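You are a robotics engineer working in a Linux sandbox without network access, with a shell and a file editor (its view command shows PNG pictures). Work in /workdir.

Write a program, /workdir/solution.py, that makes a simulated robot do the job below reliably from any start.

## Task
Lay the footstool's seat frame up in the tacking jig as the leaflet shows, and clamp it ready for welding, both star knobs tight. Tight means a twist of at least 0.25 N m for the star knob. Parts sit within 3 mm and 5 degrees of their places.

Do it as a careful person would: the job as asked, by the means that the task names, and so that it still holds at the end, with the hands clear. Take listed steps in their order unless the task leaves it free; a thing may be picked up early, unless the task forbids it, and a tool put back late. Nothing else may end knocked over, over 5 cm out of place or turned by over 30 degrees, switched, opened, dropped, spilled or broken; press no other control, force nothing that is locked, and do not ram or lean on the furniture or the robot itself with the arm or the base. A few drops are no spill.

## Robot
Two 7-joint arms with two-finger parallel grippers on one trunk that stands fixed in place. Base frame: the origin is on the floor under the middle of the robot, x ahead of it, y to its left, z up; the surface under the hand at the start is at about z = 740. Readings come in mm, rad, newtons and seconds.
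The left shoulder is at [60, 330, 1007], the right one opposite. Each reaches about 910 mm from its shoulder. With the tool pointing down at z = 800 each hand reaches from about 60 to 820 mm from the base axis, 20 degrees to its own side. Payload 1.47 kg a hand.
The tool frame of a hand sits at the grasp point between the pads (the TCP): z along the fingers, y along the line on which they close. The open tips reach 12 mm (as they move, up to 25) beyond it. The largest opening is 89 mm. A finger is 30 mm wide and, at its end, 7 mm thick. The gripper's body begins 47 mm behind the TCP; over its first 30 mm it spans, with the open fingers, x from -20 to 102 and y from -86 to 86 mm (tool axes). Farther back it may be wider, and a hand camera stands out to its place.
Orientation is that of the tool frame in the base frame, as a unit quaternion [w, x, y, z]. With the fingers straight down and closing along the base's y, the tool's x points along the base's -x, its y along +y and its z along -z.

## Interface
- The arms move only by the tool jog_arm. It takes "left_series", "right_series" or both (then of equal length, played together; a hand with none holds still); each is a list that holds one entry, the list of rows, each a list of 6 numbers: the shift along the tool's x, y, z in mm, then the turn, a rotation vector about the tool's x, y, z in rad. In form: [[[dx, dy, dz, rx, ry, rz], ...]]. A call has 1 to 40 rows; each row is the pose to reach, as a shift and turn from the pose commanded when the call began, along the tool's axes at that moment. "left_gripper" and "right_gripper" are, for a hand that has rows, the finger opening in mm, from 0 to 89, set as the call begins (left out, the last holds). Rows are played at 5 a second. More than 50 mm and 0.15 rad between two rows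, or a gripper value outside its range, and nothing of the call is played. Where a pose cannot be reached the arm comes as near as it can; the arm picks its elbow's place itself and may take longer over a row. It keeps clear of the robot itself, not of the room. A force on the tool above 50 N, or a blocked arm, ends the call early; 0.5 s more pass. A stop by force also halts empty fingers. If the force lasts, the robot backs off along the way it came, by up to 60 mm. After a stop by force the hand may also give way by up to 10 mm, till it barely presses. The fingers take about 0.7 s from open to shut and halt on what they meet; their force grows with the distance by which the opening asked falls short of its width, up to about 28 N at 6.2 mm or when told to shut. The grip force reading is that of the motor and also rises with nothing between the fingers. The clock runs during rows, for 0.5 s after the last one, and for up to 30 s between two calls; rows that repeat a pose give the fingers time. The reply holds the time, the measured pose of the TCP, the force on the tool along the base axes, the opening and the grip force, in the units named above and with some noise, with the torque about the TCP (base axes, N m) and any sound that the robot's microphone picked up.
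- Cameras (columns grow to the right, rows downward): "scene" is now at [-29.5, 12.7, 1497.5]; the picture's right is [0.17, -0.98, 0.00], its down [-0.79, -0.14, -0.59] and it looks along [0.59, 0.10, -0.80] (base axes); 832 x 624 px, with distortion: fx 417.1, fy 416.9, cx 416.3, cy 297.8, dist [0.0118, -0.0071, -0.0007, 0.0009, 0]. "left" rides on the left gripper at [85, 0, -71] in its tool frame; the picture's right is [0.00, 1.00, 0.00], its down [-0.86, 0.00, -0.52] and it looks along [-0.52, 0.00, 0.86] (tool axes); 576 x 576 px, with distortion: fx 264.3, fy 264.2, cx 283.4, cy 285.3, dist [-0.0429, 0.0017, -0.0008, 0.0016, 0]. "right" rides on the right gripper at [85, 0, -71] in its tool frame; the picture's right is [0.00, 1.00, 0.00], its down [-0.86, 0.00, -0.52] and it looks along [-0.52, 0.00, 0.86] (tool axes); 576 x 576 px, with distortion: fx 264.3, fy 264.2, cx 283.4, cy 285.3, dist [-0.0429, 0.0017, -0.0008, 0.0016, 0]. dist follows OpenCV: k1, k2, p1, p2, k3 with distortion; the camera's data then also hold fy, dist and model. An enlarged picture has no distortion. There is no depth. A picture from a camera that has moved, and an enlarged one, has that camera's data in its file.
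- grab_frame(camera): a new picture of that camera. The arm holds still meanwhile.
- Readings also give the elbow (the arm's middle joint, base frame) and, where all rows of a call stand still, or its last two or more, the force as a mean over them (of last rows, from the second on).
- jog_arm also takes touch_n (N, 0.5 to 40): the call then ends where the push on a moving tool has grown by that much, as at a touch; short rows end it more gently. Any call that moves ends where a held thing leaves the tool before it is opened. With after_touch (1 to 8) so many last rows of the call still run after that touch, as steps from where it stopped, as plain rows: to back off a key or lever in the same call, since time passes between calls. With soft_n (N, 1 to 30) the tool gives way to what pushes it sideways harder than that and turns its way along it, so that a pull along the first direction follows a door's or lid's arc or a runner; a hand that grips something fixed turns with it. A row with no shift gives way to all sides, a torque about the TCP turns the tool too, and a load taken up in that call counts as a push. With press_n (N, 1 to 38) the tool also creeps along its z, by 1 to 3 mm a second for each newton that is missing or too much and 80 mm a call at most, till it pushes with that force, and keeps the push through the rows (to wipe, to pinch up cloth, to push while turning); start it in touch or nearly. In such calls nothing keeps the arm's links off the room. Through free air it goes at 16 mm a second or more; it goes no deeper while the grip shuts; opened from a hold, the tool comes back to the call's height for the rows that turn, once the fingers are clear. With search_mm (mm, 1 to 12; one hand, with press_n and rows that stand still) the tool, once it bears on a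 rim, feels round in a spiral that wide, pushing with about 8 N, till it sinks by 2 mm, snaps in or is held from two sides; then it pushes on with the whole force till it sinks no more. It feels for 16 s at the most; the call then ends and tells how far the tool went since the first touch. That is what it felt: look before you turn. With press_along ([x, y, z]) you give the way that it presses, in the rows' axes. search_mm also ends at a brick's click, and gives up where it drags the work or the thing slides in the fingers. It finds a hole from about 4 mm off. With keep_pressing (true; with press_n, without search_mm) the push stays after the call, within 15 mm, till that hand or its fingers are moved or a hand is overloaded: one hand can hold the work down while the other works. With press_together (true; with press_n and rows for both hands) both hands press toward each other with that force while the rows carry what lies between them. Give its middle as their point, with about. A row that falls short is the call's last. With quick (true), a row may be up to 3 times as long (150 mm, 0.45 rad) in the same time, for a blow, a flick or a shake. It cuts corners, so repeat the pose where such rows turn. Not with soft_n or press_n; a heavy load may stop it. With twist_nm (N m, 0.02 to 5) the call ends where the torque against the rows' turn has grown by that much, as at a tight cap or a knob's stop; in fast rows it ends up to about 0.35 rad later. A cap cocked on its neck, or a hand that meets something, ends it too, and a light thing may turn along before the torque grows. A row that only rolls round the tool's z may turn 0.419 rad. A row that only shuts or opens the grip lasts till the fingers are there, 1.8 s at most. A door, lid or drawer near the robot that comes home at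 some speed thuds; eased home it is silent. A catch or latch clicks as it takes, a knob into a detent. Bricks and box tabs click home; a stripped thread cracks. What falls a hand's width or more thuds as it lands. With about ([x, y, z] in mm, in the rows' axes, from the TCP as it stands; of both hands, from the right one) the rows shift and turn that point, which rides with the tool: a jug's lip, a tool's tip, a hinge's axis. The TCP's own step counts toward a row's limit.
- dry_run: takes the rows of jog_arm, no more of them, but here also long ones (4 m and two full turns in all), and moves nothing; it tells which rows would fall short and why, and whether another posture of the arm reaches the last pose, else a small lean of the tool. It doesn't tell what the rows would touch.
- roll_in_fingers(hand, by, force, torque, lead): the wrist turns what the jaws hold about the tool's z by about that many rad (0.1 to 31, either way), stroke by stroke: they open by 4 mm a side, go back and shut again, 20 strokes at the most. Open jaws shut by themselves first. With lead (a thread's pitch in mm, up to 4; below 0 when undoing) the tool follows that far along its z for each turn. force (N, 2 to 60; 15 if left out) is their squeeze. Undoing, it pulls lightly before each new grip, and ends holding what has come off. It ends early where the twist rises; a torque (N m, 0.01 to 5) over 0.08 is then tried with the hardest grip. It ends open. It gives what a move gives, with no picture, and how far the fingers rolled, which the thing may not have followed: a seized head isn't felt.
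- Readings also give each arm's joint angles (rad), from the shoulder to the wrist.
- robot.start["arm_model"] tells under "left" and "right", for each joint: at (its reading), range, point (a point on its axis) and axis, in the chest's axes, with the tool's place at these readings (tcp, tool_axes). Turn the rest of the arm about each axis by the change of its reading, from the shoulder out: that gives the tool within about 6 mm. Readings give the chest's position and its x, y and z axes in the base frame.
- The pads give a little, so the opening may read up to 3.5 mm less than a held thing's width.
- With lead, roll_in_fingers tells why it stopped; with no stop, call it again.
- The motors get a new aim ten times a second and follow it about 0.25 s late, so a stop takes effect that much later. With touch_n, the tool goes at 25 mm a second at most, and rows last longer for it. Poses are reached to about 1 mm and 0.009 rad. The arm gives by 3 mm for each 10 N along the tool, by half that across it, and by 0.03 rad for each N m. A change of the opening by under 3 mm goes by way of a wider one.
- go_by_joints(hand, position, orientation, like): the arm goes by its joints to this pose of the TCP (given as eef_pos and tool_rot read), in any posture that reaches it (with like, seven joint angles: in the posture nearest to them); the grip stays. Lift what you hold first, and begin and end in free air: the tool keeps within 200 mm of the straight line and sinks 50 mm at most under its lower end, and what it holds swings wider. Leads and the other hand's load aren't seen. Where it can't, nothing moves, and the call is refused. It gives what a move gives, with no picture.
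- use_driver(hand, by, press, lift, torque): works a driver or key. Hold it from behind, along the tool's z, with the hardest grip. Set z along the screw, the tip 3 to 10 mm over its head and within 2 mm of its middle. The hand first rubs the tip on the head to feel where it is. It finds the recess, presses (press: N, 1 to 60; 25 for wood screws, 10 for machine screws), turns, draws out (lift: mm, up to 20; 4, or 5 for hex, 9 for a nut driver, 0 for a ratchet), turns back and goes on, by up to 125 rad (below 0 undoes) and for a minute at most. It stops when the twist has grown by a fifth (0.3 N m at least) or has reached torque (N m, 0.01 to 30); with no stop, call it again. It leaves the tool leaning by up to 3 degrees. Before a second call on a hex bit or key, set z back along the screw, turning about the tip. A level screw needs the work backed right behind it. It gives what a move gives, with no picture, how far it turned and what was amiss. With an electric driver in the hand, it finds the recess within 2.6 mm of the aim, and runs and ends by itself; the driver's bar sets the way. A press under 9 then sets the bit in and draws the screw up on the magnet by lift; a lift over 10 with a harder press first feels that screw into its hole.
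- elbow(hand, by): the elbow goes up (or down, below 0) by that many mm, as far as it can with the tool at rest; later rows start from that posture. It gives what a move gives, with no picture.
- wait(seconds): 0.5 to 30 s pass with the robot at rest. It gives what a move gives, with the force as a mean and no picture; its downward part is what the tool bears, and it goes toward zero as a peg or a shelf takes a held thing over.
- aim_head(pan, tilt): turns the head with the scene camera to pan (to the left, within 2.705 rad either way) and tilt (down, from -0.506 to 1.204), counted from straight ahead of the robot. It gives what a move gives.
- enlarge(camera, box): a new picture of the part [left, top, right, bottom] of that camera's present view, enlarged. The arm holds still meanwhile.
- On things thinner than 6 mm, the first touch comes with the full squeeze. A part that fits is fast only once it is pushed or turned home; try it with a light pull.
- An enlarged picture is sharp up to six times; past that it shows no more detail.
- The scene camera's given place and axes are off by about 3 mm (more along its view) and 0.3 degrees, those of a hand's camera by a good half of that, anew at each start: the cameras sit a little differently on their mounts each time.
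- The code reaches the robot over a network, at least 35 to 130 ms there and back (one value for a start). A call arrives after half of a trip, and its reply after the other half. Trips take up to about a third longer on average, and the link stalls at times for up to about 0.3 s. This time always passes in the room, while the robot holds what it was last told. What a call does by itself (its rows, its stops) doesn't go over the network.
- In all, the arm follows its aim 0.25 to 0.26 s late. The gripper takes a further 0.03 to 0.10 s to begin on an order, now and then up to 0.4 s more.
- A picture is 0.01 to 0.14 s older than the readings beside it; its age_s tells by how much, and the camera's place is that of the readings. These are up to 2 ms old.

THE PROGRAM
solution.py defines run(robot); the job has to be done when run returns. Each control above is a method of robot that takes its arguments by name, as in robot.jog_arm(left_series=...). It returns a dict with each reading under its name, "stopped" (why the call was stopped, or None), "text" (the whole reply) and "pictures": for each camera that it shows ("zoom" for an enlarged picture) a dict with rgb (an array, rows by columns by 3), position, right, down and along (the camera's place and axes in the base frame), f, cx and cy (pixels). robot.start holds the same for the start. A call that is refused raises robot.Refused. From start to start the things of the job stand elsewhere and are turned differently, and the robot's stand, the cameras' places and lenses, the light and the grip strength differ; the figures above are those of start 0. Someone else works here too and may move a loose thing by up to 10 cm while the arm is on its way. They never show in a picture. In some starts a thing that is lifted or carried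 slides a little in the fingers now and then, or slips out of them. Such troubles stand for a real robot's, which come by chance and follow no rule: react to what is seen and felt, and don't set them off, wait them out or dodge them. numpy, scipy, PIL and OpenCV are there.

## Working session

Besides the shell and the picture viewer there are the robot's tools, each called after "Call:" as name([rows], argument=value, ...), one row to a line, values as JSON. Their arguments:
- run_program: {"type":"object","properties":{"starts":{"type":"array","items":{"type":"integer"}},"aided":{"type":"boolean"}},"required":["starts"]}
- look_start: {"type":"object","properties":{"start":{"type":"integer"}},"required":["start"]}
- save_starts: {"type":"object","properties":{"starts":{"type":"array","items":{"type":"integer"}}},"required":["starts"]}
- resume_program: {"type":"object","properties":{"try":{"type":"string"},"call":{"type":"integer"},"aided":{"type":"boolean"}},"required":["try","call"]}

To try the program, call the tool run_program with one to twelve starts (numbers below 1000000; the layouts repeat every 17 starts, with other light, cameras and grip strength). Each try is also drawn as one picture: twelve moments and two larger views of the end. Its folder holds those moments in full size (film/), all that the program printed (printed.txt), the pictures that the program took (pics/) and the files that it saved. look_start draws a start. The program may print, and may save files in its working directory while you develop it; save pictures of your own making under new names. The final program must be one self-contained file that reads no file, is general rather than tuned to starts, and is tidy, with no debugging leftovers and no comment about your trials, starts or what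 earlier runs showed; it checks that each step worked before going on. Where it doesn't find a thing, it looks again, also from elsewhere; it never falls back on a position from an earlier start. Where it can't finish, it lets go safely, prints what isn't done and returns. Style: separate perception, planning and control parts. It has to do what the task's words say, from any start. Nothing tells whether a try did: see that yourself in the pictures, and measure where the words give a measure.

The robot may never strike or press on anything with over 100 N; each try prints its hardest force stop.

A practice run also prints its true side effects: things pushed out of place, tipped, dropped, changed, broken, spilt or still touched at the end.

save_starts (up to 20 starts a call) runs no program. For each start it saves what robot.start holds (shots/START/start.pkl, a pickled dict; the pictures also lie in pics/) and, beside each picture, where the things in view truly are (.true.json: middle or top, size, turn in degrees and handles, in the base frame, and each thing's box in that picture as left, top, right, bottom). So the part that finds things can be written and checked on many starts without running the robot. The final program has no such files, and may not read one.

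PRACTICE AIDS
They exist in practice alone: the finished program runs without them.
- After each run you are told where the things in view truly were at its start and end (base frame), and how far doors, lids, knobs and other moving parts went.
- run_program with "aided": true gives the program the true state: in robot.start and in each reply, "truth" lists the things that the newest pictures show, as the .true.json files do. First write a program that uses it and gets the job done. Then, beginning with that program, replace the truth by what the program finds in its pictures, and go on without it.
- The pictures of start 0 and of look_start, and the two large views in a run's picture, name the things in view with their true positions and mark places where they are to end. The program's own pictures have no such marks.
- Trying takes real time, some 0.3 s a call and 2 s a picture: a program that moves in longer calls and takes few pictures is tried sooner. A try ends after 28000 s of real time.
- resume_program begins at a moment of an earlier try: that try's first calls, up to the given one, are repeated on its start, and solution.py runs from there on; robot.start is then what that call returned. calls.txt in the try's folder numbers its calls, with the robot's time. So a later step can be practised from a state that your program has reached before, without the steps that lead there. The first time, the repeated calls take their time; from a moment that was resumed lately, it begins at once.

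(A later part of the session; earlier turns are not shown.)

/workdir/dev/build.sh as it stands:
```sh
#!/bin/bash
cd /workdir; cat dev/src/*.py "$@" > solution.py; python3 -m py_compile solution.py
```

```bash
cd /workdir && sed -n 1,330p dev/src/70_job.py
```

```text
# =============================================================================
# The job
# =============================================================================

BOARD_VIEWS = (((-60, 400, -20), 0.0, 0.35), ((60, 380, -20), 1.3, 0.1), ((60, 330, -20), -1.5, 0.15))
JIG_VIEWS = ((-2.4, 0.0), (-1.3, 0.55), (-0.3, 0.1), (0.0, 0.6), (1.3, 0.05))     # (yaw, tilt), left hand
RING_FIELD = box_corners(-PLATE * (1.05, 0.95, 0), PLATE * (1.05, 0.95, 0))
HEAD_AIMS = ((0.0, 0.9), (0.5, 0.9), (-0.5, 0.9), (0.0, 0.6))                       # (pan, tilt)
# How high over its place a part first meets something.
ENTRY = {PIN: 8.0, LONG_TUBE: 36.0, SHORT_TUBE: 20.0, THIN_TUBE: 20.0, SOCKET: 20.0, BAR: 26.0, KNOB: 14.0}
# Shifts to try while a part catches there.
NUDGES = {PIN: np.vstack([0 * X, circle(2.5, count=6)]),
          SHORT_TUBE: np.array([-X, X]), THIN_TUBE: np.array([-X, X])}
THREAD_START = 7.5      # how high over its place a knob's thread takes
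TIGHT = 0.45            # N m
MAX_SETBACKS = 20
MAX_STEPS = 80


def shortfall(parts):
    """How many of each kind are lacking among some parts."""
    return {kind: count for kind in LEAFLET_ORDER
            if (count := len(kind.places) - sum(part.kind is kind for part in parts)) > 0}


class Job:
    """Holds what is known about the bench and works through the leaflet."""

    def __init__(self, rig):
        self.rig = rig
        self.jig = None
        self.grounds = []       # the bench without the parts: with generous, and with scant outlines
        self.parts = []
        self.tight = set()      # the places of the knobs that are tight
        self.carried = None     # the move whose part is in a hand
        self.suspect = None     # the part with which the last step went wrong
        self.setbacks = 0
        self.failures = []      # tool poses with which a step went wrong

    def goal(self, kind, place):
        return self.jig @ kind.places[place]

    def terrain(self, without=None, scant=True):
        return self.grounds[scant].with_parts([part for part in self.parts if part is not without])

    def plan(self, ask):
        """What a planner answers that keeps well clear of the clutter; else, one that goes nearer."""
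        answers = (ask(Planner(self.jig, ground, self.parts, self.failures)) for ground in self.grounds)
        return next(filter(None, answers), None)

    # ---- getting about

    def go(self, arm, tool, grip=None, move=None):
        """Take a hand, with the part that it holds for a move, to a pose by a clear way."""
        cargo, opening = move.cargo if move else np.zeros((0, 3)), round(max(arm.opening, grip or 0))
        stations = self.plan(lambda planner: plan_route(arm.side, arm.aim, tool, opening, cargo,
                                                        planner.around(move and move.part)))
        if stations is None:
            raise Trouble(f"there is no clear way for the {arm.side} hand")
        arm.travel(*stations, grip=grip)

    def park(self, *sides):
        for side in sides:
            arm, tool = self.rig.arms[side], parking_pose(side)
            if np.linalg.norm((arm.aim - tool)[:3, 3]) > 5:
                self.go(arm, tool)

    # ---- looking round

    def tour(self, side, close):
        """Wide views of half the board from a hand's camera; on request also close ones of the plate."""
        arm, sign, wide, near = self.rig.arms[side], SIDES[side], [], []
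        plate = carry(self.jig, RING_FIELD)
        veer = (0.0, 0.35, -0.35)[self.setbacks % 3]       # each new look is from somewhere else
        for target, yaw, tilt in BOARD_VIEWS:
            target = carry(self.jig, np.multiply(target, (1, sign, 1)))
            tool = overview_pose(side, target, (yaw + veer) * sign, tilt, 400)
            if tool is not None:
                arm.travel(tool, grip=MAX_OPENING)
                wide.append(self.rig.look(side))
        for index, (yaw, tilt) in enumerate(JIG_VIEWS):
            tool = overview_pose(side, self.jig[:3, 3], (yaw + veer) * sign, tilt, 320)
            if tool is not None and (close or index in (0, 2)):
                arm.travel(tool)
                near += [self.rig.look(side, plate)] if close else []
                wide += [self.rig.look(side)] if index in (0, 2) else []
        arm.travel(parking_pose(side))
        near += [self.rig.look(side, plate)] if close else []
        return wide, near

    def ring_views(self, side):
        """Views of a ring from as near as a held part will be."""
        arm, sign, views = self.rig.arms[side], SIDES[side], []
        hole = carry(self.jig, HOLES[0] * (1, -sign, 1))
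        for yaw in (0.3, -1.3):
            yaws = sign * yaw + np.linspace(-0.4, 0.4, 5)
            tools = viewing_poses(hole, yaws, (0.0, 0.2, 0.4), [165], (0.2,))
            costs = strain(side, tools) + crowding(side, tools, (MAX_OPENING,), self.terrain(scant=False))
            if np.isfinite(costs.min()):
                self.go(arm, tools[costs.argmin()])
                views.append(self.rig.look(side, hole + box_corners((-30, -30, 0), (30, 30, 0))))
        self.park(side)
        return views

    def half_views(self):
        halves = [box_corners((-270, -40 * sign, -26), (300, 570 * sign, 0)) for sign in SIDES.values()]
        return [self.rig.look("scene", carry(self.jig, half)) for half in halves]

    def set_up(self):
        """Find the jig, calibrate the cameras on it, and find the parts."""
        rig = self.rig
        for side, arm in rig.arms.items():
            arm.take_posture(parking_pose(side))
        if self.setbacks:
            rig.aim_head(*HEAD_AIMS[self.setbacks % len(HEAD_AIMS) - 1])
        self.jig, self.parts = find_jig(rig.look("scene")), []
        if self.jig is None:
            raise Trouble("the jig is not in sight")
        close, wide = [rig.look("scene", carry(self.jig, RING_FIELD))], self.half_views()
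        balance_colours(rig.cameras["scene"], close, self.jig)
        for side in SIDES:
            far, near = self.tour(side, close=True)
            balance_colours(rig.cameras[side], near, self.jig)
            fit_base_error(rig.cameras[side], far + near)
            wide, close = wide + far, close + near
        self.align(close)
        self.take_stock(wide)
        self.align(close + [view for side in SIDES for view in self.ring_views(side)])

    def align(self, views):
        for view in views:
            view.refresh()
        result = calibrate(views, self.jig)
        if result is None or result[1] > 0.6:
            raise Trouble("the jig's rings could not be made out")
        self.jig = result[0]

    def take_stock(self, views):
        """Bring the list of parts and the map of the bench up to date."""
        for view in views:
            view.refresh()
        grid = work_area(self.jig, 1.0)
        fixtures = [bench := find_bench(views, self.jig)] + [carry(self.jig, solid) for solid in JIG_SOLIDS]
        bare = Terrain(grid, np.zeros(grid.shape, np.float32)).with_solids(fixtures)
        kept, doubtful = self.review(views, bare)
        found = find_parts(shortfall(kept), views, bare, work_area(self.jig, 2.5), kept, self.is_convincing)
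        sure = [part for part in found if part.match > GOOD_MATCH]
        for part in sure + doubtful + [part for part in found if part not in sure]:
            if part.kind in shortfall(kept) and not any(overlap(part, other) for other in kept):
                kept.append(part)
        for part in kept:
            places = [place for place in range(len(part.kind.places))
                      if self.is_seated(replace(part, place=place))]
            if part.place is None and places:
                part.place, part.pose = places[0], self.goal(part.kind, places[0])
        self.parts, self.suspect = kept, None
        clutter = find_clutter(views, self.jig, bench, self.parts)
        leaflets = find_leaflets(views, self.jig, self.parts, clutter)
        generous, scant = np.maximum(clutter, leaflets), np.where(leaflets > 0, leaflets, trimmed(clutter))
        self.grounds = [Terrain(grid, heights).with_solids(fixtures) for heights in (generous, scant)]

    def review(self, views, bare):
        """The known parts that the views show where they were, and placed ones that they leave in doubt."""
        kept, doubtful = [], []
        for part in self.parts:
            around = bare.with_parts([other for other in self.parts if other is not part])
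            if part.place is None:
                seen = relocate(part, views, around)
                kept += [seen] if seen.match > GOOD_MATCH and part is not self.suspect else []
            elif part.kind is KNOB:
                seen = locate_on_stud(replace(part, pose=self.goal(KNOB, part.place)), views, around)
                kept += [seen] if seen.match > 0.35 or part.place in self.tight else []
            elif self.is_seated(seen := locate_in_jig(part, self.without_rings(part, views), around)):
                kept.append(part)
            elif seen.match > 0.1 and part is not self.suspect:
                doubtful.append(part)
        return kept, doubtful

    def is_convincing(self, part):
        """A fair match will do for a part that went astray, except amid tall clutter, which may mimic it."""
        astray = self.parts and self.grounds and self.grounds[-1].at(part.middle) < part.middle[2] + 40
        return part.match > (FAIR_MATCH if astray else GOOD_MATCH)

    def survey(self):
        self.park(*SIDES)
        self.take_stock(self.half_views() + [view for side in SIDES for view in self.tour(side, False)[0]])

    def is_seated(self, seen):
        goal = self.goal(seen.kind, seen.place)
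        goal[2, 3] = np.clip(seen.middle[2], goal[2, 3] - 2, goal[2, 3])      # it can't truly sit too low
        offset, angle = misplacement(seen, goal)
        least = FAINT_MATCH if seen.looks[0][1] == "dark" else GOOD_MATCH       # the plate is dark too
        return seen.match > least and offset < 2.7 and angle < np.radians(4)

    def watch(self, part, *cameras):
        """Close views of a part; for a pin, without the rings that share its colour."""
        return self.without_rings(part, [self.rig.look_at(name, part) for name in cameras])

    def without_rings(self, part, views):
        rings = [carry(self.jig, hole + circle(RING_RADIUS + 1.5)) for hole in HOLES]
        return [view.ignoring(rings) for view in views] if part.kind is PIN else views

    # ---- handling one part

    def approach(self, arm, part, tool, opening):
        """Hover over a part and see where exactly it lies; returns the correction to its pose."""
        self.go(arm, shift(HOVER * Z) @ tool, opening)
        views, terrain = [], self.terrain(part)
        for cameras in ([arm.side], ["scene", *(side for side in SIDES if side != arm.side)]):
            views += self.watch(part, *cameras)
            seen = relocate(part, views, terrain)
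            offset, angle = misplacement(seen, part.pose)
            if seen.match > 0.5 and offset < 3.5 and angle < 0.15:
                correction, part.pose = seen.pose @ inverse(part.pose), seen.pose
                arm.trim(shift(HOVER * Z) @ correction @ tool)
                return correction
        raise Trouble(f"a {part.kind.name} is not where it was")

    def drag(self, arm, slide):
        part = slide.part
        path = self.approach(arm, part, slide.pick, 0.0) @ slide.path
        if not arm.feel(shift(-3 * Z) @ path[0], 2.0, gently=10) or arm.pose[2, 3] > path[0, 2, 3] + 3:
            raise Trouble(f"the fingertips did not land on a {part.kind.name}")
        rows = [arm.aim] * 4 + [row for a, b in zip(path, path[1:]) for row in glide(arm.side, a, b, 4.0)]
        arm.press(rows, 12.0 if part.kind.is_rod else 5.0)
        arm.travel(shift(4 * Z) @ arm.aim, step=2.0)
        arm.travel(shift(HOVER * Z) @ arm.aim, step=15.0)
        part.pose = slide.target
        self.survey()

    def grip(self, arm, move):
        """Close the fingers on a part."""
        kind = move.part.kind
        move.pick = self.approach(arm, move.part, move.pick, move.opening) @ move.pick
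        if arm.feel(move.pick, 3.0) and arm.pose[2, 3] > move.pick[2, 3] + 1.5:
            raise Trouble(f"the fingers touched something on the way to a {kind.name}")
        arm.set_grip(0.0)
        if not arm.holds(move.width):
            raise Trouble(f"the fingers missed a {kind.name}")

    def lift(self, arm, move):
        self.carried, move.part.place = move, None
        error = inverse(arm.pose) @ move.pick      # the jaws take out what lies across them
        move.held = shift(error[:3, 3] * (X + Z)) @ turn(rotation_vector(error) * Y) @ move.held
        arm.travel(*plan_lift(arm.side, move.pick, round(move.width), move.cargo,
                              self.terrain(move.part, scant=False)), step=15.0)

    def check_hold(self, arm, move):
        """The pose in which the part now sits in the fingers; None if it can't be made out."""
        kind = move.part.kind
        if not arm.holds(move.width):
            raise Trouble(f"a {kind.name} slipped in the fingers")
        guess = Part(kind, arm.pose @ move.held)
        views = self.watch(guess, *SIDES, *["scene"] * kind.is_rod)
        seen = locate_in_hand(guess, arm.pose, views, self.terrain(move.part))
        return inverse(arm.pose) @ seen.pose if seen.match > FAINT_MATCH else None

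    def adapt(self, move, held):
        """Fit a move to the hold that was seen; returns whether a way was found."""
        change, onward = inverse(move.held) @ held, replace(move, held=held)
        if np.linalg.norm(change[:3, 3]) > 3.0 or np.linalg.norm(rotation_vector(change)) > 0.05:
            onward = self.plan(lambda planner: planner.carry_on(onward))
        if onward:
            move.held, move.poised, move.target, move.place = held, onward.poised, onward.target, onward.place
        return bool(onward)

    def set_down(self, arm, move):
        """Lower the held part till it rests on the board."""
        arm.travel(shift(HOVER / 2 * Z) @ move.release, step=15.0)
        arm.feel(shift(-4 * Z) @ move.release, 3.0, gently=12)
        if arm.pose[2, 3] > move.release[2, 3] + 8:
            raise Trouble(f"something lies where a {move.part.kind.name} was to be set down")

    def put_in(self, arm, move):
        """Lower the held part into its place, a knob down to its thread; returns whether it went in."""
        kind = move.part.kind
        seat = shift((kind is KNOB) * THREAD_START * Z) @ move.release
        nudges = NUDGES.get(kind, np.zeros((0, 3))) @ self.jig[:3, :3].T
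        start = shift((ENTRY[kind] + 6) * Z) @ move.release
        arm.travel(shift((arm.aim - start)[2, 3] * Z) @ start, step=15.0)
        if not arm.feel(start, 3.0):
            arm.trim(start)
            if kind is PIN:     # it would swivel in the fingers if it were rubbed over the plate
                went_in = arm.peck(seat, 3.5, 8.0, nudges)
            else:
                arm.peck(seat, 12.0, 4.0, nudges)
                went_in = arm.push_home(seat)
            if went_in:
                return True
        arm.travel(shift((start[2, 3] + 20 - arm.aim[2, 3]) * Z) @ arm.aim, step=15.0)
        return False

    def deliver(self, arm, move):
        """Take the held part to where it goes, by how it is seen to sit in the fingers."""
        for _ in range(5):
            self.go(arm, shift(HOVER * Z) @ (release := move.release), move=move)
            held = self.check_hold(arm, move)
            if not (held is not None and self.adapt(move, held)) and move.place is not None:
                break
            if np.any(np.abs(move.release - release) > (0.05, 0.05, 0.05, 4.0)):
                continue
            if move.place is None:
                return self.set_down(arm, move)
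            if self.put_in(arm, move):
                return
        raise Trouble(f"a {move.part.kind.name} would not go into its place")

    def tighten(self, arm, move):
        """Run the knob down its stud till the twist rises."""
        left = 2 * np.pi * (THREAD_START / THREAD_PITCH + 5)
        while left > 1:
            rolled, met = arm.screw(min(left, 31.0), TIGHT)
            left -= max(rolled, 3.0)
            if met:
                self.tight.add(move.place)
                return
        raise Trouble("a star knob does not come tight")

    def let_go(self, arm, move):
        if arm.opening < move.width + 2 * RELEASE_GAP:
            arm.set_grip(move.width + 2 * RELEASE_GAP)
        self.carried = None
        if move.topples:        # going straight up, the lower finger would stand it up again
            arm.travel(arm.aim @ shift(-20 * Z), step=3.0)
        arm.travel(shift(HOVER * Z) @ arm.aim, step=15.0)

    def carry_out(self, move):
        arm, part = self.rig.arms[move.side], move.part
```

```bash
cd /workdir && sed -n '331,$p' dev/src/70_job.py
```

```text
        self.park(*(side for side in SIDES if side != move.side))
        if isinstance(move, Slide):
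            return self.drag(arm, move)
        self.grip(arm, move)
        if not (part.kind is KNOB and part.place is not None):      # a knob on its stud stays there
            self.lift(arm, move)
            self.deliver(arm, move)
        part.place = move.place
        part.pose = move.target if move.place is None else self.goal(part.kind, move.place)
        if part.kind is KNOB and move.place is not None:
            self.carried = None
            self.tighten(arm, move)
        self.let_go(arm, move)
        views = self.watch(part, *SIDES)
        if move.place is None:
            seen = relocate(part, views, self.terrain(part))
            if seen.match < FAINT_MATCH:
                raise Trouble(f"a {part.kind.name} did not stay where it was set down")
            part.pose = seen.pose
        elif not self.is_seated(locate_in_jig(part, views, self.terrain(part))):
            raise Trouble(f"a {part.kind.name} does not seem to sit in its place")

    def back_off(self):
        """Put a held part back where it came from, and lift the hands clear."""
        move, self.carried = self.carried, None
        if move and (arm := self.rig.arms[move.side]).opening > 5:
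            self.failures.append(move.release)
            with contextlib.suppress(Trouble):
                self.go(arm, shift(HOVER * Z) @ move.pick, move=move)
            with contextlib.suppress(Trouble):
                arm.feel(shift((move.pick[2, 3] - 2 - arm.aim[2, 3]) * Z) @ arm.aim, 3.0, gently=12)
            arm.set_grip(arm.opening + 2 * RELEASE_GAP + 1)
        for arm in self.rig.arms.values():
            if arm.pose[2, 3] < PLATE_Z + 100:
                if arm.reading("finger_force") > 10 and arm.opening > 2:
                    arm.set_grip(arm.opening + 8)
                with contextlib.suppress(Trouble):
                    arm.travel(shift(HOVER * Z) @ arm.aim, step=15.0)

    # ---- the whole

    def missing(self):
        """The kinds of which not all are in place, in the leaflet's order."""
        return list(shortfall([part for part in self.parts if part.place is not None
                               and (part.kind is not KNOB or part.place in self.tight)]))

    def next_move(self):
        kind = self.missing()[0]
        slack = [part for part in self.parts if part.kind is kind is KNOB
                 and part.place is not None and part.place not in self.tight]
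        move = self.plan(lambda planner: planner.move(slack[0], slack[0].pose, slack[0].place) if slack
                         else planner.next_move(kind))
        if move is None:
            raise Trouble(f"no {kind.name} can be brought to its place")
        return move

    def recover(self):
        self.back_off()
        self.park(*SIDES)
        for side, arm in self.rig.arms.items():
            with contextlib.suppress(Trouble):
                arm.take_posture(parking_pose(side))
        self.survey()

    def work(self):
        """Take one step after the other; after a setback, look at everything anew."""
        look_round = self.set_up
        for _ in range(MAX_STEPS):
            move = None
            try:
                if look_round:
                    look_round()
                    look_round = None
                if not self.missing():
                    return self.survey()
                self.carry_out(move := self.next_move())
            except Trouble as trouble:
                if move:
                    self.failures.append(move.pick)
                    self.suspect = move.part
                self.setbacks += 1
                if self.setbacks > MAX_SETBACKS:
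                    raise
                print(f"Looking again, as {trouble}.")
                look_round = look_round or self.recover
        raise Trouble("the work does not come to an end")


def run(robot):
    job = Job(Rig(robot))
    try:
        job.work()
    except Trouble as trouble:
        print(f"Stopped, as {trouble}.")
        with contextlib.suppress(Trouble):
            job.back_off()
    if job.missing():
        print(f"Not done: {', '.join(kind.name + 's' for kind in job.missing())}.")
    else:
        print("The frame is laid up and clamped.")
```

```bash
cd /workdir && bash dev/build.sh && md5sum solution.py && cp solution.py dev/final_candidate_1.py && grep -n "open(\|pickle\|import os\|truth" solution.py
```

```text
ffdd96b60090d8774b63c5c275790fbb  solution.py
```

Call:
run_program(starts=[119,120,121,122,123,125,127,128,129,130,131,132])

```text
start 119: the program ran to its end; ended at 1517 s after 614 calls; force stops 0; side effects: none; picture: runs/029_start119/film.png
truly, at the start (base frame, mm): blue stop pin middle [438.0, 390.0, 772.0], turned 119.0 degrees; blue stop pin middle [408.0, 352.0, 772.0], turned 75.0 degrees; blue stop pin middle [498.0, 394.0, 772.0], turned -63.0 degrees; blue stop pin middle [479.0, 528.0, 762.0], turned -130.0 degrees; long tube middle [555.0, 295.0, 760.0], turned 0.0 degrees; short tube middle [400.0, 450.0, 760.0], turned -89.0 degrees; red clamp bar middle [652.0, 426.0, 756.0], turned -175.0 degrees; long tube middle [555.0, -115.0, 760.0], turned 0.0 degrees; short tube middle [639.0, 348.0, 760.0], turned 0.0 degrees; red clamp bar middle [615.0, -225.0, 756.0], turned 0.0 degrees; thin tube middle [523.0, -359.0, 747.0], turned -176.0 degrees; thin tube middle [639.0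, -168.0, 757.0], turned 0.0 degrees; thin tube middle [369.0, -66.0, 747.0], turned 89.0 degrees; round leg socket middle [754.0, -202.0, 761.0], turned 53.0 degrees; round leg socket middle [437.0, -197.0, 771.0], turned 99.0 degrees; round leg socket middle [715.0, -362.0, 761.0], turned 40.0 degrees
truly, at the end (base frame, mm): blue stop pin middle [688.0, -20.0, 780.0], turned -46.0 degrees; blue stop pin middle [687.0, 200.0, 780.0], turned 31.0 degrees; blue stop pin middle [492.0, 200.0, 780.0], turned 177.0 degrees; blue stop pin middle [492.0, -20.0, 780.0], turned 50.0 degrees; long tube middle [509.0, 90.0, 776.0], turned -90.0 degrees; short tube middle [590.0, 220.0, 776.0], turned 180.0 degrees; red clamp bar middle [590.0, 168.0, 792.0], turned -180.0 degrees; long tube middle [671.0, 91.0, 776.0], turned -90.0 degrees; short tube middle [590.0, -40.0, 776.0], turned 0.0 degrees; red clamp bar middle [591.0, 12.0, 792.0], turned 0.0 degrees; thin tube middle [590.0, 90.0, 773.0], turned 180.0 degrees; thin tube middle [590.0, 45.0, 773.0], turned 0.0 degrees; thin tube middle [591.0, 136.0, 773.0], turned -180.0 degrees; round leg socket middle [533.0, -16.0, 787.0], turned 97.0 degrees; round leg socket middle [646.0, 196.0, 787.0], turned -17.0 degrees; round leg socket middle [647.0, -16.0, 787.0], turned 74.0 degrees
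Looking again, as the fingers touched something on the way to a long tube.
Looking again, as the right arm was stopped: stopped in row 6 (right hand): the held thing left the tool; the commanded pose is now the measured one.
Looking again, as the right arm was stopped: stopped in row 14 (right hand): the held thing left the tool; the commanded pose is now the measured one.
The frame is laid up and clamped.

start 120: the program ran to its end; ended at 1320 s after 486 calls; force stops 0; side effects: none; picture: runs/029_start120/film.png
truly, at the start (base frame, mm): blue stop pin middle [403.0, 507.0, 772.0], turned -107.0 degrees; blue stop pin middle [357.0, 302.0, 747.0], turned 90.0 degrees; blue stop pin middle [542.0, 405.0, 772.0], turned -141.0 degrees; blue stop pin middle [369.0, 526.0, 762.0], turned -74.0 degrees; long tube middle [555.0, 295.0, 760.0], turned 0.0 degrees; short tube middle [398.0, 197.0, 760.0], turned 65.0 degrees; red clamp bar middle [610.0, 543.0, 746.0], turned 1.0 degrees; long tube middle [555.0, -115.0, 760.0], turned 0.0 degrees; short tube middle [688.0, 382.0, 760.0], turned -149.0 degrees; red clamp bar middle [615.0, -225.0, 756.0], turned 0.0 degrees; thin tube middle [368.0, -214.0, 747.0], turned 94.0 degrees; thin tube middle [715.0, -163.0, 757.0], turned 175.0 degrees; thin tube middle [427.0, 20.0, 757.0], turned -90.0 degrees; round leg socket middle [369.0, 58.0, 761.0], turned -82.0 degrees; round leg socket middle [698.0, -337.0, 771.0], turned 37.0 degrees; round leg socket middle [701.0, -269.0, 771.0], turned 3.0 degrees
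truly, at the end (base frame, mm): blue stop pin middle [688.0, 201.0, 780.0], turned -2.0 degrees; blue stop pin middle [492.0, -20.0, 780.0], turned -161.0 degrees; blue stop pin middle [492.0, 201.0, 780.0], turned 173.0 degrees; blue stop pin middle [688.0, -20.0, 780.0], turned 1.0 degrees; long tube middle [671.0, 90.0, 776.0], turned -90.0 degrees; short tube middle [591.0, -40.0, 776.0], turned 0.0 degrees; red clamp bar middle [589.0, 169.0, 792.0], turned 0.0 degrees; long tube middle [509.0, 90.0, 776.0], turned -90.0 degrees; short tube middle [591.0, 220.0, 776.0], turned -180.0 degrees; red clamp bar middle [590.0, 12.0, 792.0], turned 0.0 degrees; thin tube middle [589.0, 90.0, 773.0], turned -180.0 degrees; thin tube middle [591.0, 46.0, 773.0], turned -180.0 degrees; thin tube middle [590.0, 136.0, 773.0], turned 0.0 degrees; round leg socket middle [647.0, 198.0, 787.0], turned -132.0 degrees; round leg socket middle [533.0, 197.0, 787.0], turned 156.0 degrees; round leg socket middle [646.0, -16.0, 787.0], turned 123.0 degrees
The frame is laid up and clamped.

start 121: the program ran to its end; ended at 1662 s after 673 calls; force stops 0; side effects: none; picture: runs/029_start121/film.png
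truly, at the start (base frame, mm): blue stop pin middle [440.0, 392.0, 772.0], turned 108.0 degrees; blue stop pin middle [393.0, 247.0, 772.0], turned 154.0 degrees; blue stop pin middle [483.0, 482.0, 762.0], turned -159.0 degrees; blue stop pin middle [422.0, 495.0, 762.0], turned 126.0 degrees; long tube middle [555.0, 245.0, 760.0], turned 0.0 degrees; short tube middle [471.0, 298.0, 760.0], turned 0.0 degrees; red clamp bar middle [646.0, 411.0, 756.0], turned 36.0 degrees; long tube middle [555.0, -165.0, 760.0], turned 0.0 degrees; short tube middle [639.0, 298.0, 760.0], turned 0.0 degrees; red clamp bar middle [615.0, -275.0, 756.0], turned 0.0 degrees; thin tube middle [365.0, -129.0, 747.0], turned -85.0 degrees; thin tube middle [492.0, -333.0, 757.0], turned -16.0 degrees; thin tube middle [440.0, 49.0, 757.0], turned -91.0 degrees; round leg socket middle [421.0, -57.0, 771.0], turned -39.0 degrees; round leg socket middle [499.0, -207.0, 771.0], turned 88.0 degrees; round leg socket middle [361.0, -352.0, 752.0], turned 90.0 degrees
truly, at the end (base frame, mm): blue stop pin middle [492.0, 150.0, 780.0], turned 90.0 degrees; blue stop pin middle [688.0, 151.0, 780.0], turned 4.0 degrees; blue stop pin middle [492.0, -69.0, 780.0], turned 141.0 degrees; blue stop pin middle [688.0, -69.0, 780.0], turned 155.0 degrees; long tube middle [671.0, 40.0, 776.0], turned -90.0 degrees; short tube middle [588.0, -90.0, 776.0], turned 0.0 degrees; red clamp bar middle [590.0, 118.0, 792.0], turned 0.0 degrees; long tube middle [509.0, 41.0, 776.0], turned 90.0 degrees; short tube middle [590.0, 170.0, 776.0], turned 0.0 degrees; red clamp bar middle [590.0, -38.0, 792.0], turned 0.0 degrees; thin tube middle [591.0, 40.0, 773.0], turned 0.0 degrees; thin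 tube middle [590.0, 85.0, 773.0], turned -180.0 degrees; thin tube middle [588.0, -5.0, 773.0], turned -180.0 degrees; round leg socket middle [534.0, 146.0, 787.0], turned -11.0 degrees; round leg socket middle [648.0, -67.0, 787.0], turned 43.0 degrees; round leg socket middle [647.0, 148.0, 787.0], turned -75.0 degrees
Looking again, as the left arm was stopped: stopped in row 7 (left hand): the held thing left the tool; the commanded pose is now the measured one.
Looking again, as a stop pin is not where it was.
Looking again, as the right arm was stopped: stopped in row 6 (right hand): the held thing left the tool; the commanded pose is now the measured one.
The frame is laid up and clamped.

start 122: the program ran to its end; ended at 1354 s after 526 calls; force stops 0; side effects: none; picture: runs/029_start122/film.png
truly, at the start (base frame, mm): blue stop pin middle [371.0, 266.0, 762.0], turned 149.0 degrees; blue stop pin middle [411.0, 270.0, 772.0], turned 126.0 degrees; blue stop pin middle [393.0, 74.0, 772.0], turned -163.0 degrees; blue stop pin middle [360.0, 111.0, 747.0], turned 88.0 degrees; long tube middle [566.0, 149.0, 760.0], turned 0.0 degrees; short tube middle [471.0, 198.0, 760.0], turned 0.0 degrees; red clamp bar middle [659.0, 295.0, 756.0], turned -163.0 degrees; long tube middle [555.0, -265.0, 760.0], turned 0.0 degrees; short tube middle [732.0, 205.0, 759.0], turned 7.0 degrees; red clamp bar middle [615.0, -375.0, 756.0], turned 0.0 degrees; thin tube middle [471.0, -318.0, 757.0], turned 0.0 degrees; thin tube middle [639.0, -318.0, 757.0], turned 0.0 degrees; thin tube middle [408.0, -99.0, 757.0], turned -49.0 degrees; round leg socket middle [421.0, -423.0, 771.0], turned -121.0 degrees; round leg socket middle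 [371.0, -194.0, 761.0], turned 93.0 degrees; round leg socket middle [473.0, -455.0, 771.0], turned 176.0 degrees
truly, at the end (base frame, mm): blue stop pin middle [688.0, 50.0, 780.0], turned -31.0 degrees; blue stop pin middle [688.0, -170.0, 780.0], turned -39.0 degrees; blue stop pin middle [492.0, -169.0, 780.0], turned -135.0 degrees; blue stop pin middle [493.0, 51.0, 780.0], turned -79.0 degrees; long tube middle [510.0, -59.0, 776.0], turned -90.0 degrees; short tube middle [590.0, -190.0, 776.0], turned 0.0 degrees; red clamp bar middle [590.0, 18.0, 792.0], turned 180.0 degrees; long tube middle [671.0, -59.0, 776.0], turned 90.0 degrees; short tube middle [592.0, 70.0, 776.0], turned 0.0 degrees; red clamp bar middle [590.0, -138.0, 792.0], turned 0.0 degrees; thin tube middle [591.0, -14.0, 773.0], turned 0.0 degrees; thin tube middle [590.0, -60.0, 773.0], turned 0.0 degrees; thin tube middle [592.0, -104.0, 773.0], turned 0.0 degrees; round leg socket middle [534.0, -166.0, 787.0], turned -28.0 degrees; round leg socket middle [646.0, 47.0, 787.0], turned -26.0 degrees; round leg socket middle [646.0, -167.0, 787.0], turned 12.0 degrees
The frame is laid up and clamped.

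start 123: the program ran to its end; ended at 1771 s after 704 calls; force stops 0; side effects: none; picture: runs/029_start123/film.png
truly, at the start (base frame, mm): blue stop pin middle [232.0, 139.0, 762.0], turned -42.0 degrees; blue stop pin middle [269.0, 409.0, 772.0], turned -166.0 degrees; blue stop pin middle [214.0, 216.0, 762.0], turned -145.0 degrees; blue stop pin middle [208.0, 423.0, 762.0], turned -100.0 degrees; long tube middle [405.0, 195.0, 760.0], turned 0.0 degrees; short tube middle [321.0, 248.0, 760.0], turned 0.0 degrees; red clamp bar middle [443.0, 433.0, 746.0], turned -2.0 degrees; long tube middle [552.0, -370.0, 760.0], turned 3.0 degrees; short tube middle [532.0, 343.0, 760.0], turned -34.0 degrees; red clamp bar middle [465.0, -325.0, 756.0], turned 0.0 degrees; thin tube middle [223.0, -387.0, 747.0], turned 96.0 degrees; thin tube middle [489.0, -268.0, 757.0], turned 0.0 degrees; thin tube middle [277.0, -80.0, 757.0], turned -90.0 degrees; round leg socket middle [432.0, -435.0, 771.0], turned 113.0 degrees; round leg socket middle [241.0, -91.0, 771.0], turned -159.0 degrees; round leg socket middle [324.0, -394.0, 771.0], turned 43.0 degrees
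truly, at the end (base frame, mm): blue stop pin middle [538.0, 100.0, 780.0], turned 18.0 degrees; blue stop pin middle [342.0, 100.0, 780.0], turned 177.0 degrees; blue stop pin middle [538.0, -120.0, 780.0], turned 79.0 degrees; blue stop pin middle [342.0, -121.0, 780.0], turned -122.0 degrees; long tube middle [359.0, -10.0, 776.0], turned 90.0 degrees; short tube middle [442.0, -140.0, 776.0], turned 0.0 degrees; red clamp bar middle [441.0, 68.0, 792.0], turned -180.0 degrees; long tube middle [521.0, -10.0, 776.0], turned 90.0 degrees; short tube middle [442.0, 120.0, 776.0], turned 0.0 degrees; red clamp bar middle [441.0, -88.0, 792.0], turned 0.0 degrees; thin tube middle [440.0, -10.0, 773.0], turned 0.0 degrees; thin tube middle [440.0, -55.0, 773.0], turned 0.0 degrees; thin tube middle [440.0, 35.0, 773.0], turned -180.0 degrees; round leg socket middle [496.0, -116.0, 787.0], turned 8.0 degrees; round leg socket middle [498.0, 97.0, 787.0], turned -145.0 degrees; round leg socket middle [383.0, -117.0, 787.0], turned 88.0 degrees
Looking again, as the fingers touched something on the way to a long tube.
The frame is laid up and clamped.

start 125: the program ran to its end; ended at 1762 s after 691 calls; force stops 0; side effects: none; picture: runs/029_start125/film.png
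truly, at the start (base frame, mm): blue stop pin middle [534.0, 349.0, 772.0], turned 79.0 degrees; blue stop pin middle [477.0, 446.0, 747.0], turned 174.0 degrees; blue stop pin middle [593.0, 249.0, 772.0], turned -140.0 degrees; blue stop pin middle [416.0, 295.0, 772.0], turned -178.0 degrees; long tube middle [555.0, 195.0, 760.0], turned 0.0 degrees; short tube middle [471.0, 248.0, 760.0], turned 0.0 degrees; red clamp bar middle [615.0, 305.0, 756.0], turned 0.0 degrees; long tube middle [555.0, -215.0, 760.0], turned 0.0 degrees; short tube middle [558.0, 437.0, 750.0], turned 5.0 degrees; red clamp bar middle [760.0, -329.0, 753.0], turned -12.0 degrees; thin tube middle [471.0, -268.0, 757.0], turned 0.0 degrees; thin tube middle [639.0, -268.0, 757.0], turned 0.0 degrees; thin tube middle [427.0, -80.0, 757.0], turned -90.0 degrees; round leg socket middle [363.0, -125.0, 761.0], turned -8.0 degrees; round leg socket middle [613.0, -309.0, 771.0], turned 59.0 degrees; round leg socket middle [474.0, -353.0, 771.0], turned 112.0 degrees
truly, at the end (base frame, mm): blue stop pin middle [492.0, 101.0, 780.0], turned 49.0 degrees; blue stop pin middle [688.0, -120.0, 780.0], turned -168.0 degrees; blue stop pin middle [492.0, -120.0, 780.0], turned 85.0 degrees; blue stop pin middle [688.0, 100.0, 780.0], turned 122.0 degrees; long tube middle [509.0, -10.0, 776.0], turned -90.0 degrees; short tube middle [591.0, -140.0, 776.0], turned 180.0 degrees; red clamp bar middle [589.0, 69.0, 792.0], turned 0.0 degrees; long tube middle [670.0, -10.0, 776.0], turned -90.0 degrees; short tube middle [588.0, 120.0, 776.0], turned 0.0 degrees; red clamp bar middle [589.0, -88.0, 792.0], turned 0.0 degrees; thin tube middle [591.0, -55.0, 773.0], turned 0.0 degrees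; thin tube middle [588.0, -10.0, 773.0], turned 0.0 degrees; thin tube middle [589.0, 36.0, 773.0], turned 0.0 degrees; round leg socket middle [647.0, 96.0, 787.0], turned -54.0 degrees; round leg socket middle [533.0, 97.0, 787.0], turned 74.0 degrees; round leg socket middle [533.0, -116.0, 787.0], turned 99.0 degrees
Looking again, as the right arm was stopped: stopped in row 1 (right hand): the held thing left the tool; the commanded pose is now the measured one.
Looking again, as the right arm was stopped: stopped in row 1 (right hand): the held thing left the tool; the commanded pose is now the measured one.
Looking again, as the left arm was stopped: stopped in row 1 (left hand): the held thing left the tool; the commanded pose is now the measured one.
Looking again, as the left arm was stopped: stopped in row 8 (left hand): the held thing left the tool; the commanded pose is now the measured one.
The frame is laid up and clamped.

start 127: the program ran to its end; ended at 1516 s after 589 calls; force stops 0; side effects: none; picture: runs/029_start127/film.png
truly, at the start (base frame, mm): blue stop pin middle [642.0, 542.0, 747.0], turned 172.0 degrees; blue stop pin middle [671.0, 556.0, 762.0], turned 2.0 degrees; blue stop pin middle [780.0, 283.0, 762.0], turned 16.0 degrees; blue stop pin middle [589.0, 420.0, 772.0], turned 132.0 degrees; long tube middle [605.0, 295.0, 760.0], turned 0.0 degrees; short tube middle [521.0, 348.0, 760.0], turned 0.0 degrees; red clamp bar middle [742.0, 460.0, 756.0], turned -150.0 degrees; long tube middle [605.0, -115.0, 760.0], turned 0.0 degrees; short tube middle [476.0, 140.0, 760.0], turned 72.0 degrees; red clamp bar middle [868.0, -251.0, 746.0], turned 90.0 degrees; thin tube middle [521.0, -168.0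, 757.0], turned 0.0 degrees; thin tube middle [689.0, -168.0, 757.0], turned 0.0 degrees; thin tube middle [412.0, 153.0, 747.0], turned -91.0 degrees; round leg socket middle [628.0, -337.0, 771.0], turned 58.0 degrees; round leg socket middle [464.0, -364.0, 761.0], turned 6.0 degrees; round leg socket middle [699.0, -218.0, 771.0], turned -88.0 degrees
truly, at the end (base frame, mm): blue stop pin middle [738.0, 199.0, 780.0], turned 48.0 degrees; blue stop pin middle [542.0, -20.0, 780.0], turned 136.0 degrees; blue stop pin middle [738.0, -20.0, 780.0], turned 75.0 degrees; blue stop pin middle [542.0, 200.0, 780.0], turned 162.0 degrees; long tube middle [721.0, 89.0, 776.0], turned -90.0 degrees; short tube middle [640.0, 220.0, 776.0], turned 0.0 degrees; red clamp bar middle [640.0, 167.0, 792.0], turned 180.0 degrees; long tube middle [559.0, 90.0, 776.0], turned 90.0 degrees; short tube middle [640.0, -41.0, 776.0], turned 0.0 degrees; red clamp bar middle [640.0, 12.0, 792.0], turned 0.0 degrees; thin tube middle [640.0, 134.0, 773.0], turned 180.0 degrees; thin tube middle [640.0, 44.0, 773.0], turned 0.0 degrees; thin tube middle [640.0, 90.0, 773.0], turned 180.0 degrees; round leg socket middle [583.0, -17.0, 787.0], turned 43.0 degrees; round leg socket middle [697.0, -16.0, 787.0], turned -100.0 degrees; round leg socket middle [582.0, 197.0, 787.0], turned 1.0 degrees
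The frame is laid up and clamped.

start 128: the program ran to its end; ended at 1691 s after 666 calls; force stops 0; side effects: none; picture: runs/029_start128/film.png
truly, at the start (base frame, mm): blue stop pin middle [778.0, 306.0, 772.0], turned 83.0 degrees; blue stop pin middle [516.0, 14.0, 772.0], turned 141.0 degrees; blue stop pin middle [578.0, 311.0, 772.0], turned -70.0 degrees; blue stop pin middle [732.0, 271.0, 772.0], turned -90.0 degrees; long tube middle [655.0, 95.0, 760.0], turned 0.0 degrees; short tube middle [498.0, 245.0, 760.0], turned 97.0 degrees; red clamp bar middle [715.0, 205.0, 756.0], turned 0.0 degrees; long tube middle [655.0, -315.0, 760.0], turned 0.0 degrees; short tube middle [739.0, 148.0, 760.0], turned 0.0 degrees; red clamp bar middle [715.0, -425.0, 756.0], turned 0.0 degrees; thin tube middle [524.0, -557.0, 747.0], turned 4.0 degrees; thin tube middle [739.0, -368.0, 757.0], turned 0.0 degrees; thin tube middle [469.0, -242.0, 747.0], turned -84.0 degrees; round leg socket middle [516.0, -424.0, 771.0], turned 58.0 degrees; round leg socket middle [701.0, -553.0, 761.0], turned -178.0 degrees; round leg socket middle [845.0, -455.0, 761.0], turned 166.0 degrees
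truly, at the end (base frame, mm): blue stop pin middle [592.0, -220.0, 780.0], turned 10.0 degrees; blue stop pin middle [788.0, -219.0, 780.0], turned 140.0 degrees; blue stop pin middle [592.0, 0.0, 780.0], turned -160.0 degrees; blue stop pin middle [788.0, 0.0, 780.0], turned 180.0 degrees; long tube middle [771.0, -109.0, 776.0], turned 90.0 degrees; short tube middle [691.0, -240.0, 776.0], turned -180.0 degrees; red clamp bar middle [690.0, -32.0, 792.0], turned 0.0 degrees; long tube middle [609.0, -110.0, 776.0], turned -90.0 degrees; short tube middle [691.0, 21.0, 776.0], turned 0.0 degrees; red clamp bar middle [690.0, -187.0, 792.0], turned 0.0 degrees; thin tube middle [690.0, -65.0, 773.0], turned 0.0 degrees; thin tube middle [690.0, -154.0, 773.0], turned 0.0 degrees; thin tube middle [691.0, -110.0, 773.0], turned 0.0 degrees; round leg socket middle [634.0, -216.0, 787.0], turned 148.0 degrees; round leg socket middle [747.0, -3.0, 787.0], turned -87.0 degrees; round leg socket middle [746.0, -216.0, 787.0], turned 150.0 degrees
Looking again, as the fingers touched something on the way to a long tube.
Looking again, as the left arm was stopped: stopped in row 10 (left hand): the held thing left the tool; the commanded pose is now the measured one.
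Looking again, as no thin tube can be brought to its place.
Looking again, as no thin tube can be brought to its place.
Looking again, as no thin tube can be brought to its place.
The frame is laid up and clamped.

start 129: the program ran to its end; ended at 1443 s after 547 calls; force stops 0; side effects: none; picture: runs/029_start129/film.png
truly, at the start (base frame, mm): blue stop pin middle [487.0, 441.0, 762.0], turned -180.0 degrees; blue stop pin middle [707.0, 353.0, 772.0], turned 96.0 degrees; blue stop pin middle [469.0, 293.0, 762.0], turned 134.0 degrees; blue stop pin middle [578.0, 327.0, 772.0], turned -112.0 degrees; long tube middle [655.0, 195.0, 760.0], turned 0.0 degrees; short tube middle [517.0, 90.0, 760.0], turned -70.0 degrees; red clamp bar middle [715.0, 305.0, 756.0], turned 0.0 degrees; long tube middle [655.0, -215.0, 760.0], turned 0.0 degrees; short tube middle [667.0, 242.0, 760.0], turned 176.0 degrees; red clamp bar middle [715.0, -325.0, 756.0], turned 0.0 degrees; thin tube middle [526.0, -347.0, 757.0], turned -177.0 degrees; thin tube middle [739.0, -268.0, 757.0], turned 0.0 degrees; thin tube middle [503.0, -93.0, 757.0], turned 112.0 degrees; round leg socket middle [778.0, -398.0, 771.0], turned -35.0 degrees; round leg socket middle [463.0, -390.0, 761.0], turned -41.0 degrees; round leg socket middle [539.0, -458.0, 761.0], turned -165.0 degrees
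truly, at the end (base frame, mm): blue stop pin middle [592.0, 100.0, 780.0], turned -44.0 degrees; blue stop pin middle [788.0, 100.0, 780.0], turned -23.0 degrees; blue stop pin middle [788.0, -120.0, 780.0], turned 90.0 degrees; blue stop pin middle [592.0, -121.0, 780.0], turned -67.0 degrees; long tube middle [771.0, -10.0, 776.0], turned 90.0 degrees; short tube middle [688.0, -140.0, 776.0], turned 180.0 degrees; red clamp bar middle [691.0, 68.0, 792.0], turned 0.0 degrees; long tube middle [609.0, -10.0, 776.0], turned 90.0 degrees; short tube middle [691.0, 120.0, 776.0], turned 180.0 degrees; red clamp bar middle [689.0, -88.0, 792.0], turned 0.0 degrees; thin tube middle [690.0, 35.0, 773.0], turned 0.0 degrees; thin tube middle [690.0, -9.0, 773.0], turned 0.0 degrees; thin tube middle [690.0, -55.0, 773.0], turned 0.0 degrees; round leg socket middle [746.0, 97.0, 787.0], turned 58.0 degrees; round leg socket middle [634.0, 97.0, 787.0], turned -85.0 degrees; round leg socket middle [634.0, -117.0, 787.0], turned -120.0 degrees
Looking again, as the fingers touched something on the way to a long tube.
The frame is laid up and clamped.

start 130: the program ran to its end; ended at 1534 s after 624 calls; force stops 0; side effects: none; picture: runs/029_start130/film.png
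truly, at the start (base frame, mm): blue stop pin middle [433.0, 426.0, 762.0], turned -57.0 degrees; blue stop pin middle [501.0, 99.0, 772.0], turned -112.0 degrees; blue stop pin middle [412.0, 221.0, 762.0], turned 41.0 degrees; blue stop pin middle [420.0, 175.0, 762.0], turned -179.0 degrees; long tube middle [605.0, 195.0, 760.0], turned 0.0 degrees; short tube middle [521.0, 248.0, 760.0], turned 0.0 degrees; red clamp bar middle [718.0, 363.0, 756.0], turned 67.0 degrees; long tube middle [605.0, -215.0, 760.0], turned 0.0 degrees; short tube middle [689.0, 248.0, 760.0], turned 0.0 degrees; red clamp bar middle [792.0, -315.0, 754.0], turned 169.0 degrees; thin tube middle [668.0, -404.0, 757.0], turned 91.0 degrees; thin tube middle [689.0, -268.0, 757.0], turned 0.0 degrees; thin tube middle [442.0, 41.0, 757.0], turned 68.0 degrees; round leg socket middle [802.0, -415.0, 761.0], turned 111.0 degrees; round leg socket middle [711.0, -404.0, 771.0], turned -33.0 degrees; round leg socket middle [515.0, -309.0, 771.0], turned 18.0 degrees
truly, at the end (base frame, mm): blue stop pin middle [738.0, 100.0, 780.0], turned 61.0 degrees; blue stop pin middle [738.0, -120.0, 780.0], turned -38.0 degrees; blue stop pin middle [542.0, 100.0, 780.0], turned 41.0 degrees; blue stop pin middle [542.0, -120.0, 780.0], turned -133.0 degrees; long tube middle [721.0, -9.0, 776.0], turned 90.0 degrees; short tube middle [640.0, -141.0, 776.0], turned -180.0 degrees; red clamp bar middle [639.0, 69.0, 792.0], turned 0.0 degrees; long tube middle [559.0, -11.0, 776.0], turned 90.0 degrees; short tube middle [641.0, 121.0, 776.0], turned 0.0 degrees; red clamp bar middle [640.0, -88.0, 792.0], turned -180.0 degrees; thin tube middle [639.0, 34.0, 773.0], turned -180.0 degrees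; thin tube middle [641.0, -9.0, 773.0], turned 0.0 degrees; thin tube middle [639.0, -56.0, 773.0], turned -180.0 degrees; round leg socket middle [584.0, 96.0, 787.0], turned 82.0 degrees; round leg socket middle [583.0, -116.0, 787.0], turned -33.0 degrees; round leg socket middle [696.0, -116.0, 787.0], turned -12.0 degrees
Looking again, as the fingers touched something on the way to a long tube.
Looking again, as the right arm was stopped: out of reach.
The frame is laid up and clamped.

start 131: the program ran to its end; ended at 1354 s after 507 calls; force stops 0; side effects: none; picture: runs/029_start131/film.png
truly, at the start (base frame, mm): blue stop pin middle [604.0, 389.0, 762.0], turned 2.0 degrees; blue stop pin middle [504.0, 357.0, 772.0], turned -57.0 degrees; blue stop pin middle [460.0, 235.0, 762.0], turned -153.0 degrees; blue stop pin middle [467.0, 166.0, 762.0], turned -136.0 degrees; long tube middle [655.0, 145.0, 760.0], turned 0.0 degrees; short tube middle [571.0, 198.0, 760.0], turned 0.0 degrees; red clamp bar middle [636.0, 280.0, 756.0], turned -10.0 degrees; long tube middle [655.0, -265.0, 760.0], turned 0.0 degrees; short tube middle [739.0, 198.0, 760.0], turned 0.0 degrees; red clamp bar middle [715.0, -375.0, 756.0], turned 0.0 degrees; thin tube middle [571.0, -318.0, 757.0], turned 0.0 degrees; thin tube middle [756.0, -325.0, 757.0], turned -171.0 degrees; thin tube middle [531.0, -160.0, 757.0], turned -94.0 degrees; round leg socket middle [713.0, -485.0, 771.0], turned 137.0 degrees; round leg socket middle [618.0, -518.0, 752.0], turned -180.0 degrees; round leg socket middle [583.0, -381.0, 771.0], turned 107.0 degrees
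truly, at the end (base frame, mm): blue stop pin middle [788.0, 50.0, 780.0], turned -43.0 degrees; blue stop pin middle [592.0, 50.0, 780.0], turned -57.0 degrees; blue stop pin middle [787.0, -170.0, 780.0], turned -123.0 degrees; blue stop pin middle [592.0, -169.0, 780.0], turned -16.0 degrees; long tube middle [770.0, -59.0, 776.0], turned 90.0 degrees; short tube middle [690.0, -190.0, 776.0], turned 0.0 degrees; red clamp bar middle [690.0, 18.0, 792.0], turned 0.0 degrees; long tube middle [609.0, -60.0, 776.0], turned 90.0 degrees; short tube middle [690.0, 71.0, 776.0], turned 0.0 degrees; red clamp bar middle [690.0, -138.0, 792.0], turned 0.0 degrees; thin tube middle [690.0, -59.0, 773.0], turned 0.0 degrees; thin tube middle [690.0, -15.0, 773.0], turned -180.0 degrees; thin tube middle [690.0, -105.0, 773.0], turned 0.0 degrees; round leg socket middle [633.0, -167.0, 787.0], turned -132.0 degrees; round leg socket middle [746.0, -166.0, 787.0], turned 30.0 degrees; round leg socket middle [746.0, 47.0, 787.0], turned -148.0 degrees
Looking again, as the left arm was stopped: stopped in row 1 (left hand): the held thing left the tool; the commanded pose is now the measured one.
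The frame is laid up and clamped.

start 132: the program ran to its end; ended at 1705 s after 660 calls; force stops 0; side effects: none; picture: runs/029_start132/film.png
truly, at the start (base frame, mm): blue stop pin middle [460.0, 173.0, 762.0], turned -91.0 degrees; blue stop pin middle [456.0, 88.0, 747.0], turned 90.0 degrees; blue stop pin middle [526.0, 88.0, 772.0], turned -140.0 degrees; blue stop pin middle [648.0, 361.0, 772.0], turned 37.0 degrees; long tube middle [691.0, 146.0, 760.0], turned 1.0 degrees; short tube middle [571.0, 198.0, 760.0], turned 0.0 degrees; red clamp bar middle [715.0, 255.0, 756.0], turned 0.0 degrees; long tube middle [655.0, -265.0, 760.0], turned 0.0 degrees; short tube middle [739.0, 198.0, 760.0], turned 0.0 degrees; red clamp bar middle [915.0, -396.0, 746.0], turned 71.0 degrees; thin tube middle [571.0, -318.0, 757.0], turned 0.0 degrees; thin tube middle [718.0, -500.0, 747.0], turned 178.0 degrees; thin tube middle [525.0, -173.0, 757.0], turned 111.0 degrees; round leg socket middle [540.0, -448.0, 771.0], turned 108.0 degrees; round leg socket middle [470.0, -344.0, 761.0], turned -179.0 degrees; round leg socket middle [738.0, -358.0, 771.0], turned 44.0 degrees
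truly, at the end (base frame, mm): blue stop pin middle [788.0, -169.0, 780.0], turned 89.0 degrees; blue stop pin middle [592.0, -170.0, 780.0], turned 131.0 degrees; blue stop pin middle [787.0, 51.0, 780.0], turned -96.0 degrees; blue stop pin middle [592.0, 50.0, 780.0], turned 52.0 degrees; long tube middle [770.0, -59.0, 776.0], turned 90.0 degrees; short tube middle [690.0, -190.0, 776.0], turned 0.0 degrees; red clamp bar middle [690.0, 18.0, 792.0], turned 0.0 degrees; long tube middle [610.0, -60.0, 776.0], turned 90.0 degrees; short tube middle [689.0, 71.0, 776.0], turned 0.0 degrees; red clamp bar middle [690.0, -137.0, 792.0], turned 0.0 degrees; thin tube middle [690.0, -60.0, 773.0], turned 0.0 degrees; thin tube middle [690.0, -105.0, 773.0], turned -180.0 degrees; thin tube middle [689.0, -15.0, 773.0], turned -180.0 degrees; round leg socket middle [633.0, 48.0, 787.0], turned 153.0 degrees; round leg socket middle [747.0, -166.0, 787.0], turned -59.0 degrees; round leg socket middle [746.0, 47.0, 787.0], turned 149.0 degrees
The frame is laid up and clamped.
```

```bash
cd /workdir && ls runs/029_start128 runs/029_start128/film && ls runs/029_start128/pics | wc -l && cat runs/029_start128/printed.txt && grep -n -i "roll_in" runs/029_start128/calls.txt | cut -c1-250 && python3 -c "
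from PIL import Image
import glob
for f in sorted(glob.glob('runs/029_start128/film/*'))+['runs/029_start128/film.png']:
    if f.endswith('png') or f.endswith('jpg'): print(f, Image.open(f).size)"
```

```text
runs/029_start128:
calls.txt
film
film.png
pics
printed.txt
solution.py

runs/029_start128/film:
00_0s.png
01_48s.png
02_119s.png
03_182s.png
04_264s.png
05_372s.png
06_474s.png
07_670s.png
08_927s.png
09_1155s.png
10_1418s.png
11_1691s.png
458
Looking again, as the fingers touched something on the way to a long tube.
Looking again, as the left arm was stopped: stopped in row 10 (left hand): the held thing left the tool; the commanded pose is now the measured one.
Looking again, as no thin tube can be brought to its place.
Looking again, as no thin tube can be brought to its place.
Looking again, as no thin tube can be brought to its place.
The frame is laid up and clamped.
600:600 1318.8 s roll_in_fingers
601:601 1382.2 s roll_in_fingers
602:602 1418.1 s roll_in_fingers
634:634 1539.7 s roll_in_fingers
635:635 1602.5 s roll_in_fingers
636:636 1627.2 s roll_in_fingers
runs/029_start128/film/00_0s.png (640, 400)
runs/029_start128/film/01_48s.png (640, 400)
runs/029_start128/film/02_119s.png (640, 400)
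runs/029_start128/film/03_182s.png (640, 400)
runs/029_start128/film/04_264s.png (640, 400)
runs/029_start128/film/05_372s.png (640, 400)
runs/029_start128/film/06_474s.png (640, 400)
runs/029_start128/film/07_670s.png (640, 400)
runs/029_start128/film/08_927s.png (640, 400)
runs/029_start128/film/09_1155s.png (640, 400)
runs/029_start128/film/10_1418s.png (640, 400)
runs/029_start128/film/11_1691s.png (640, 400)
runs/029_start128/film.png (1280, 1000)
```

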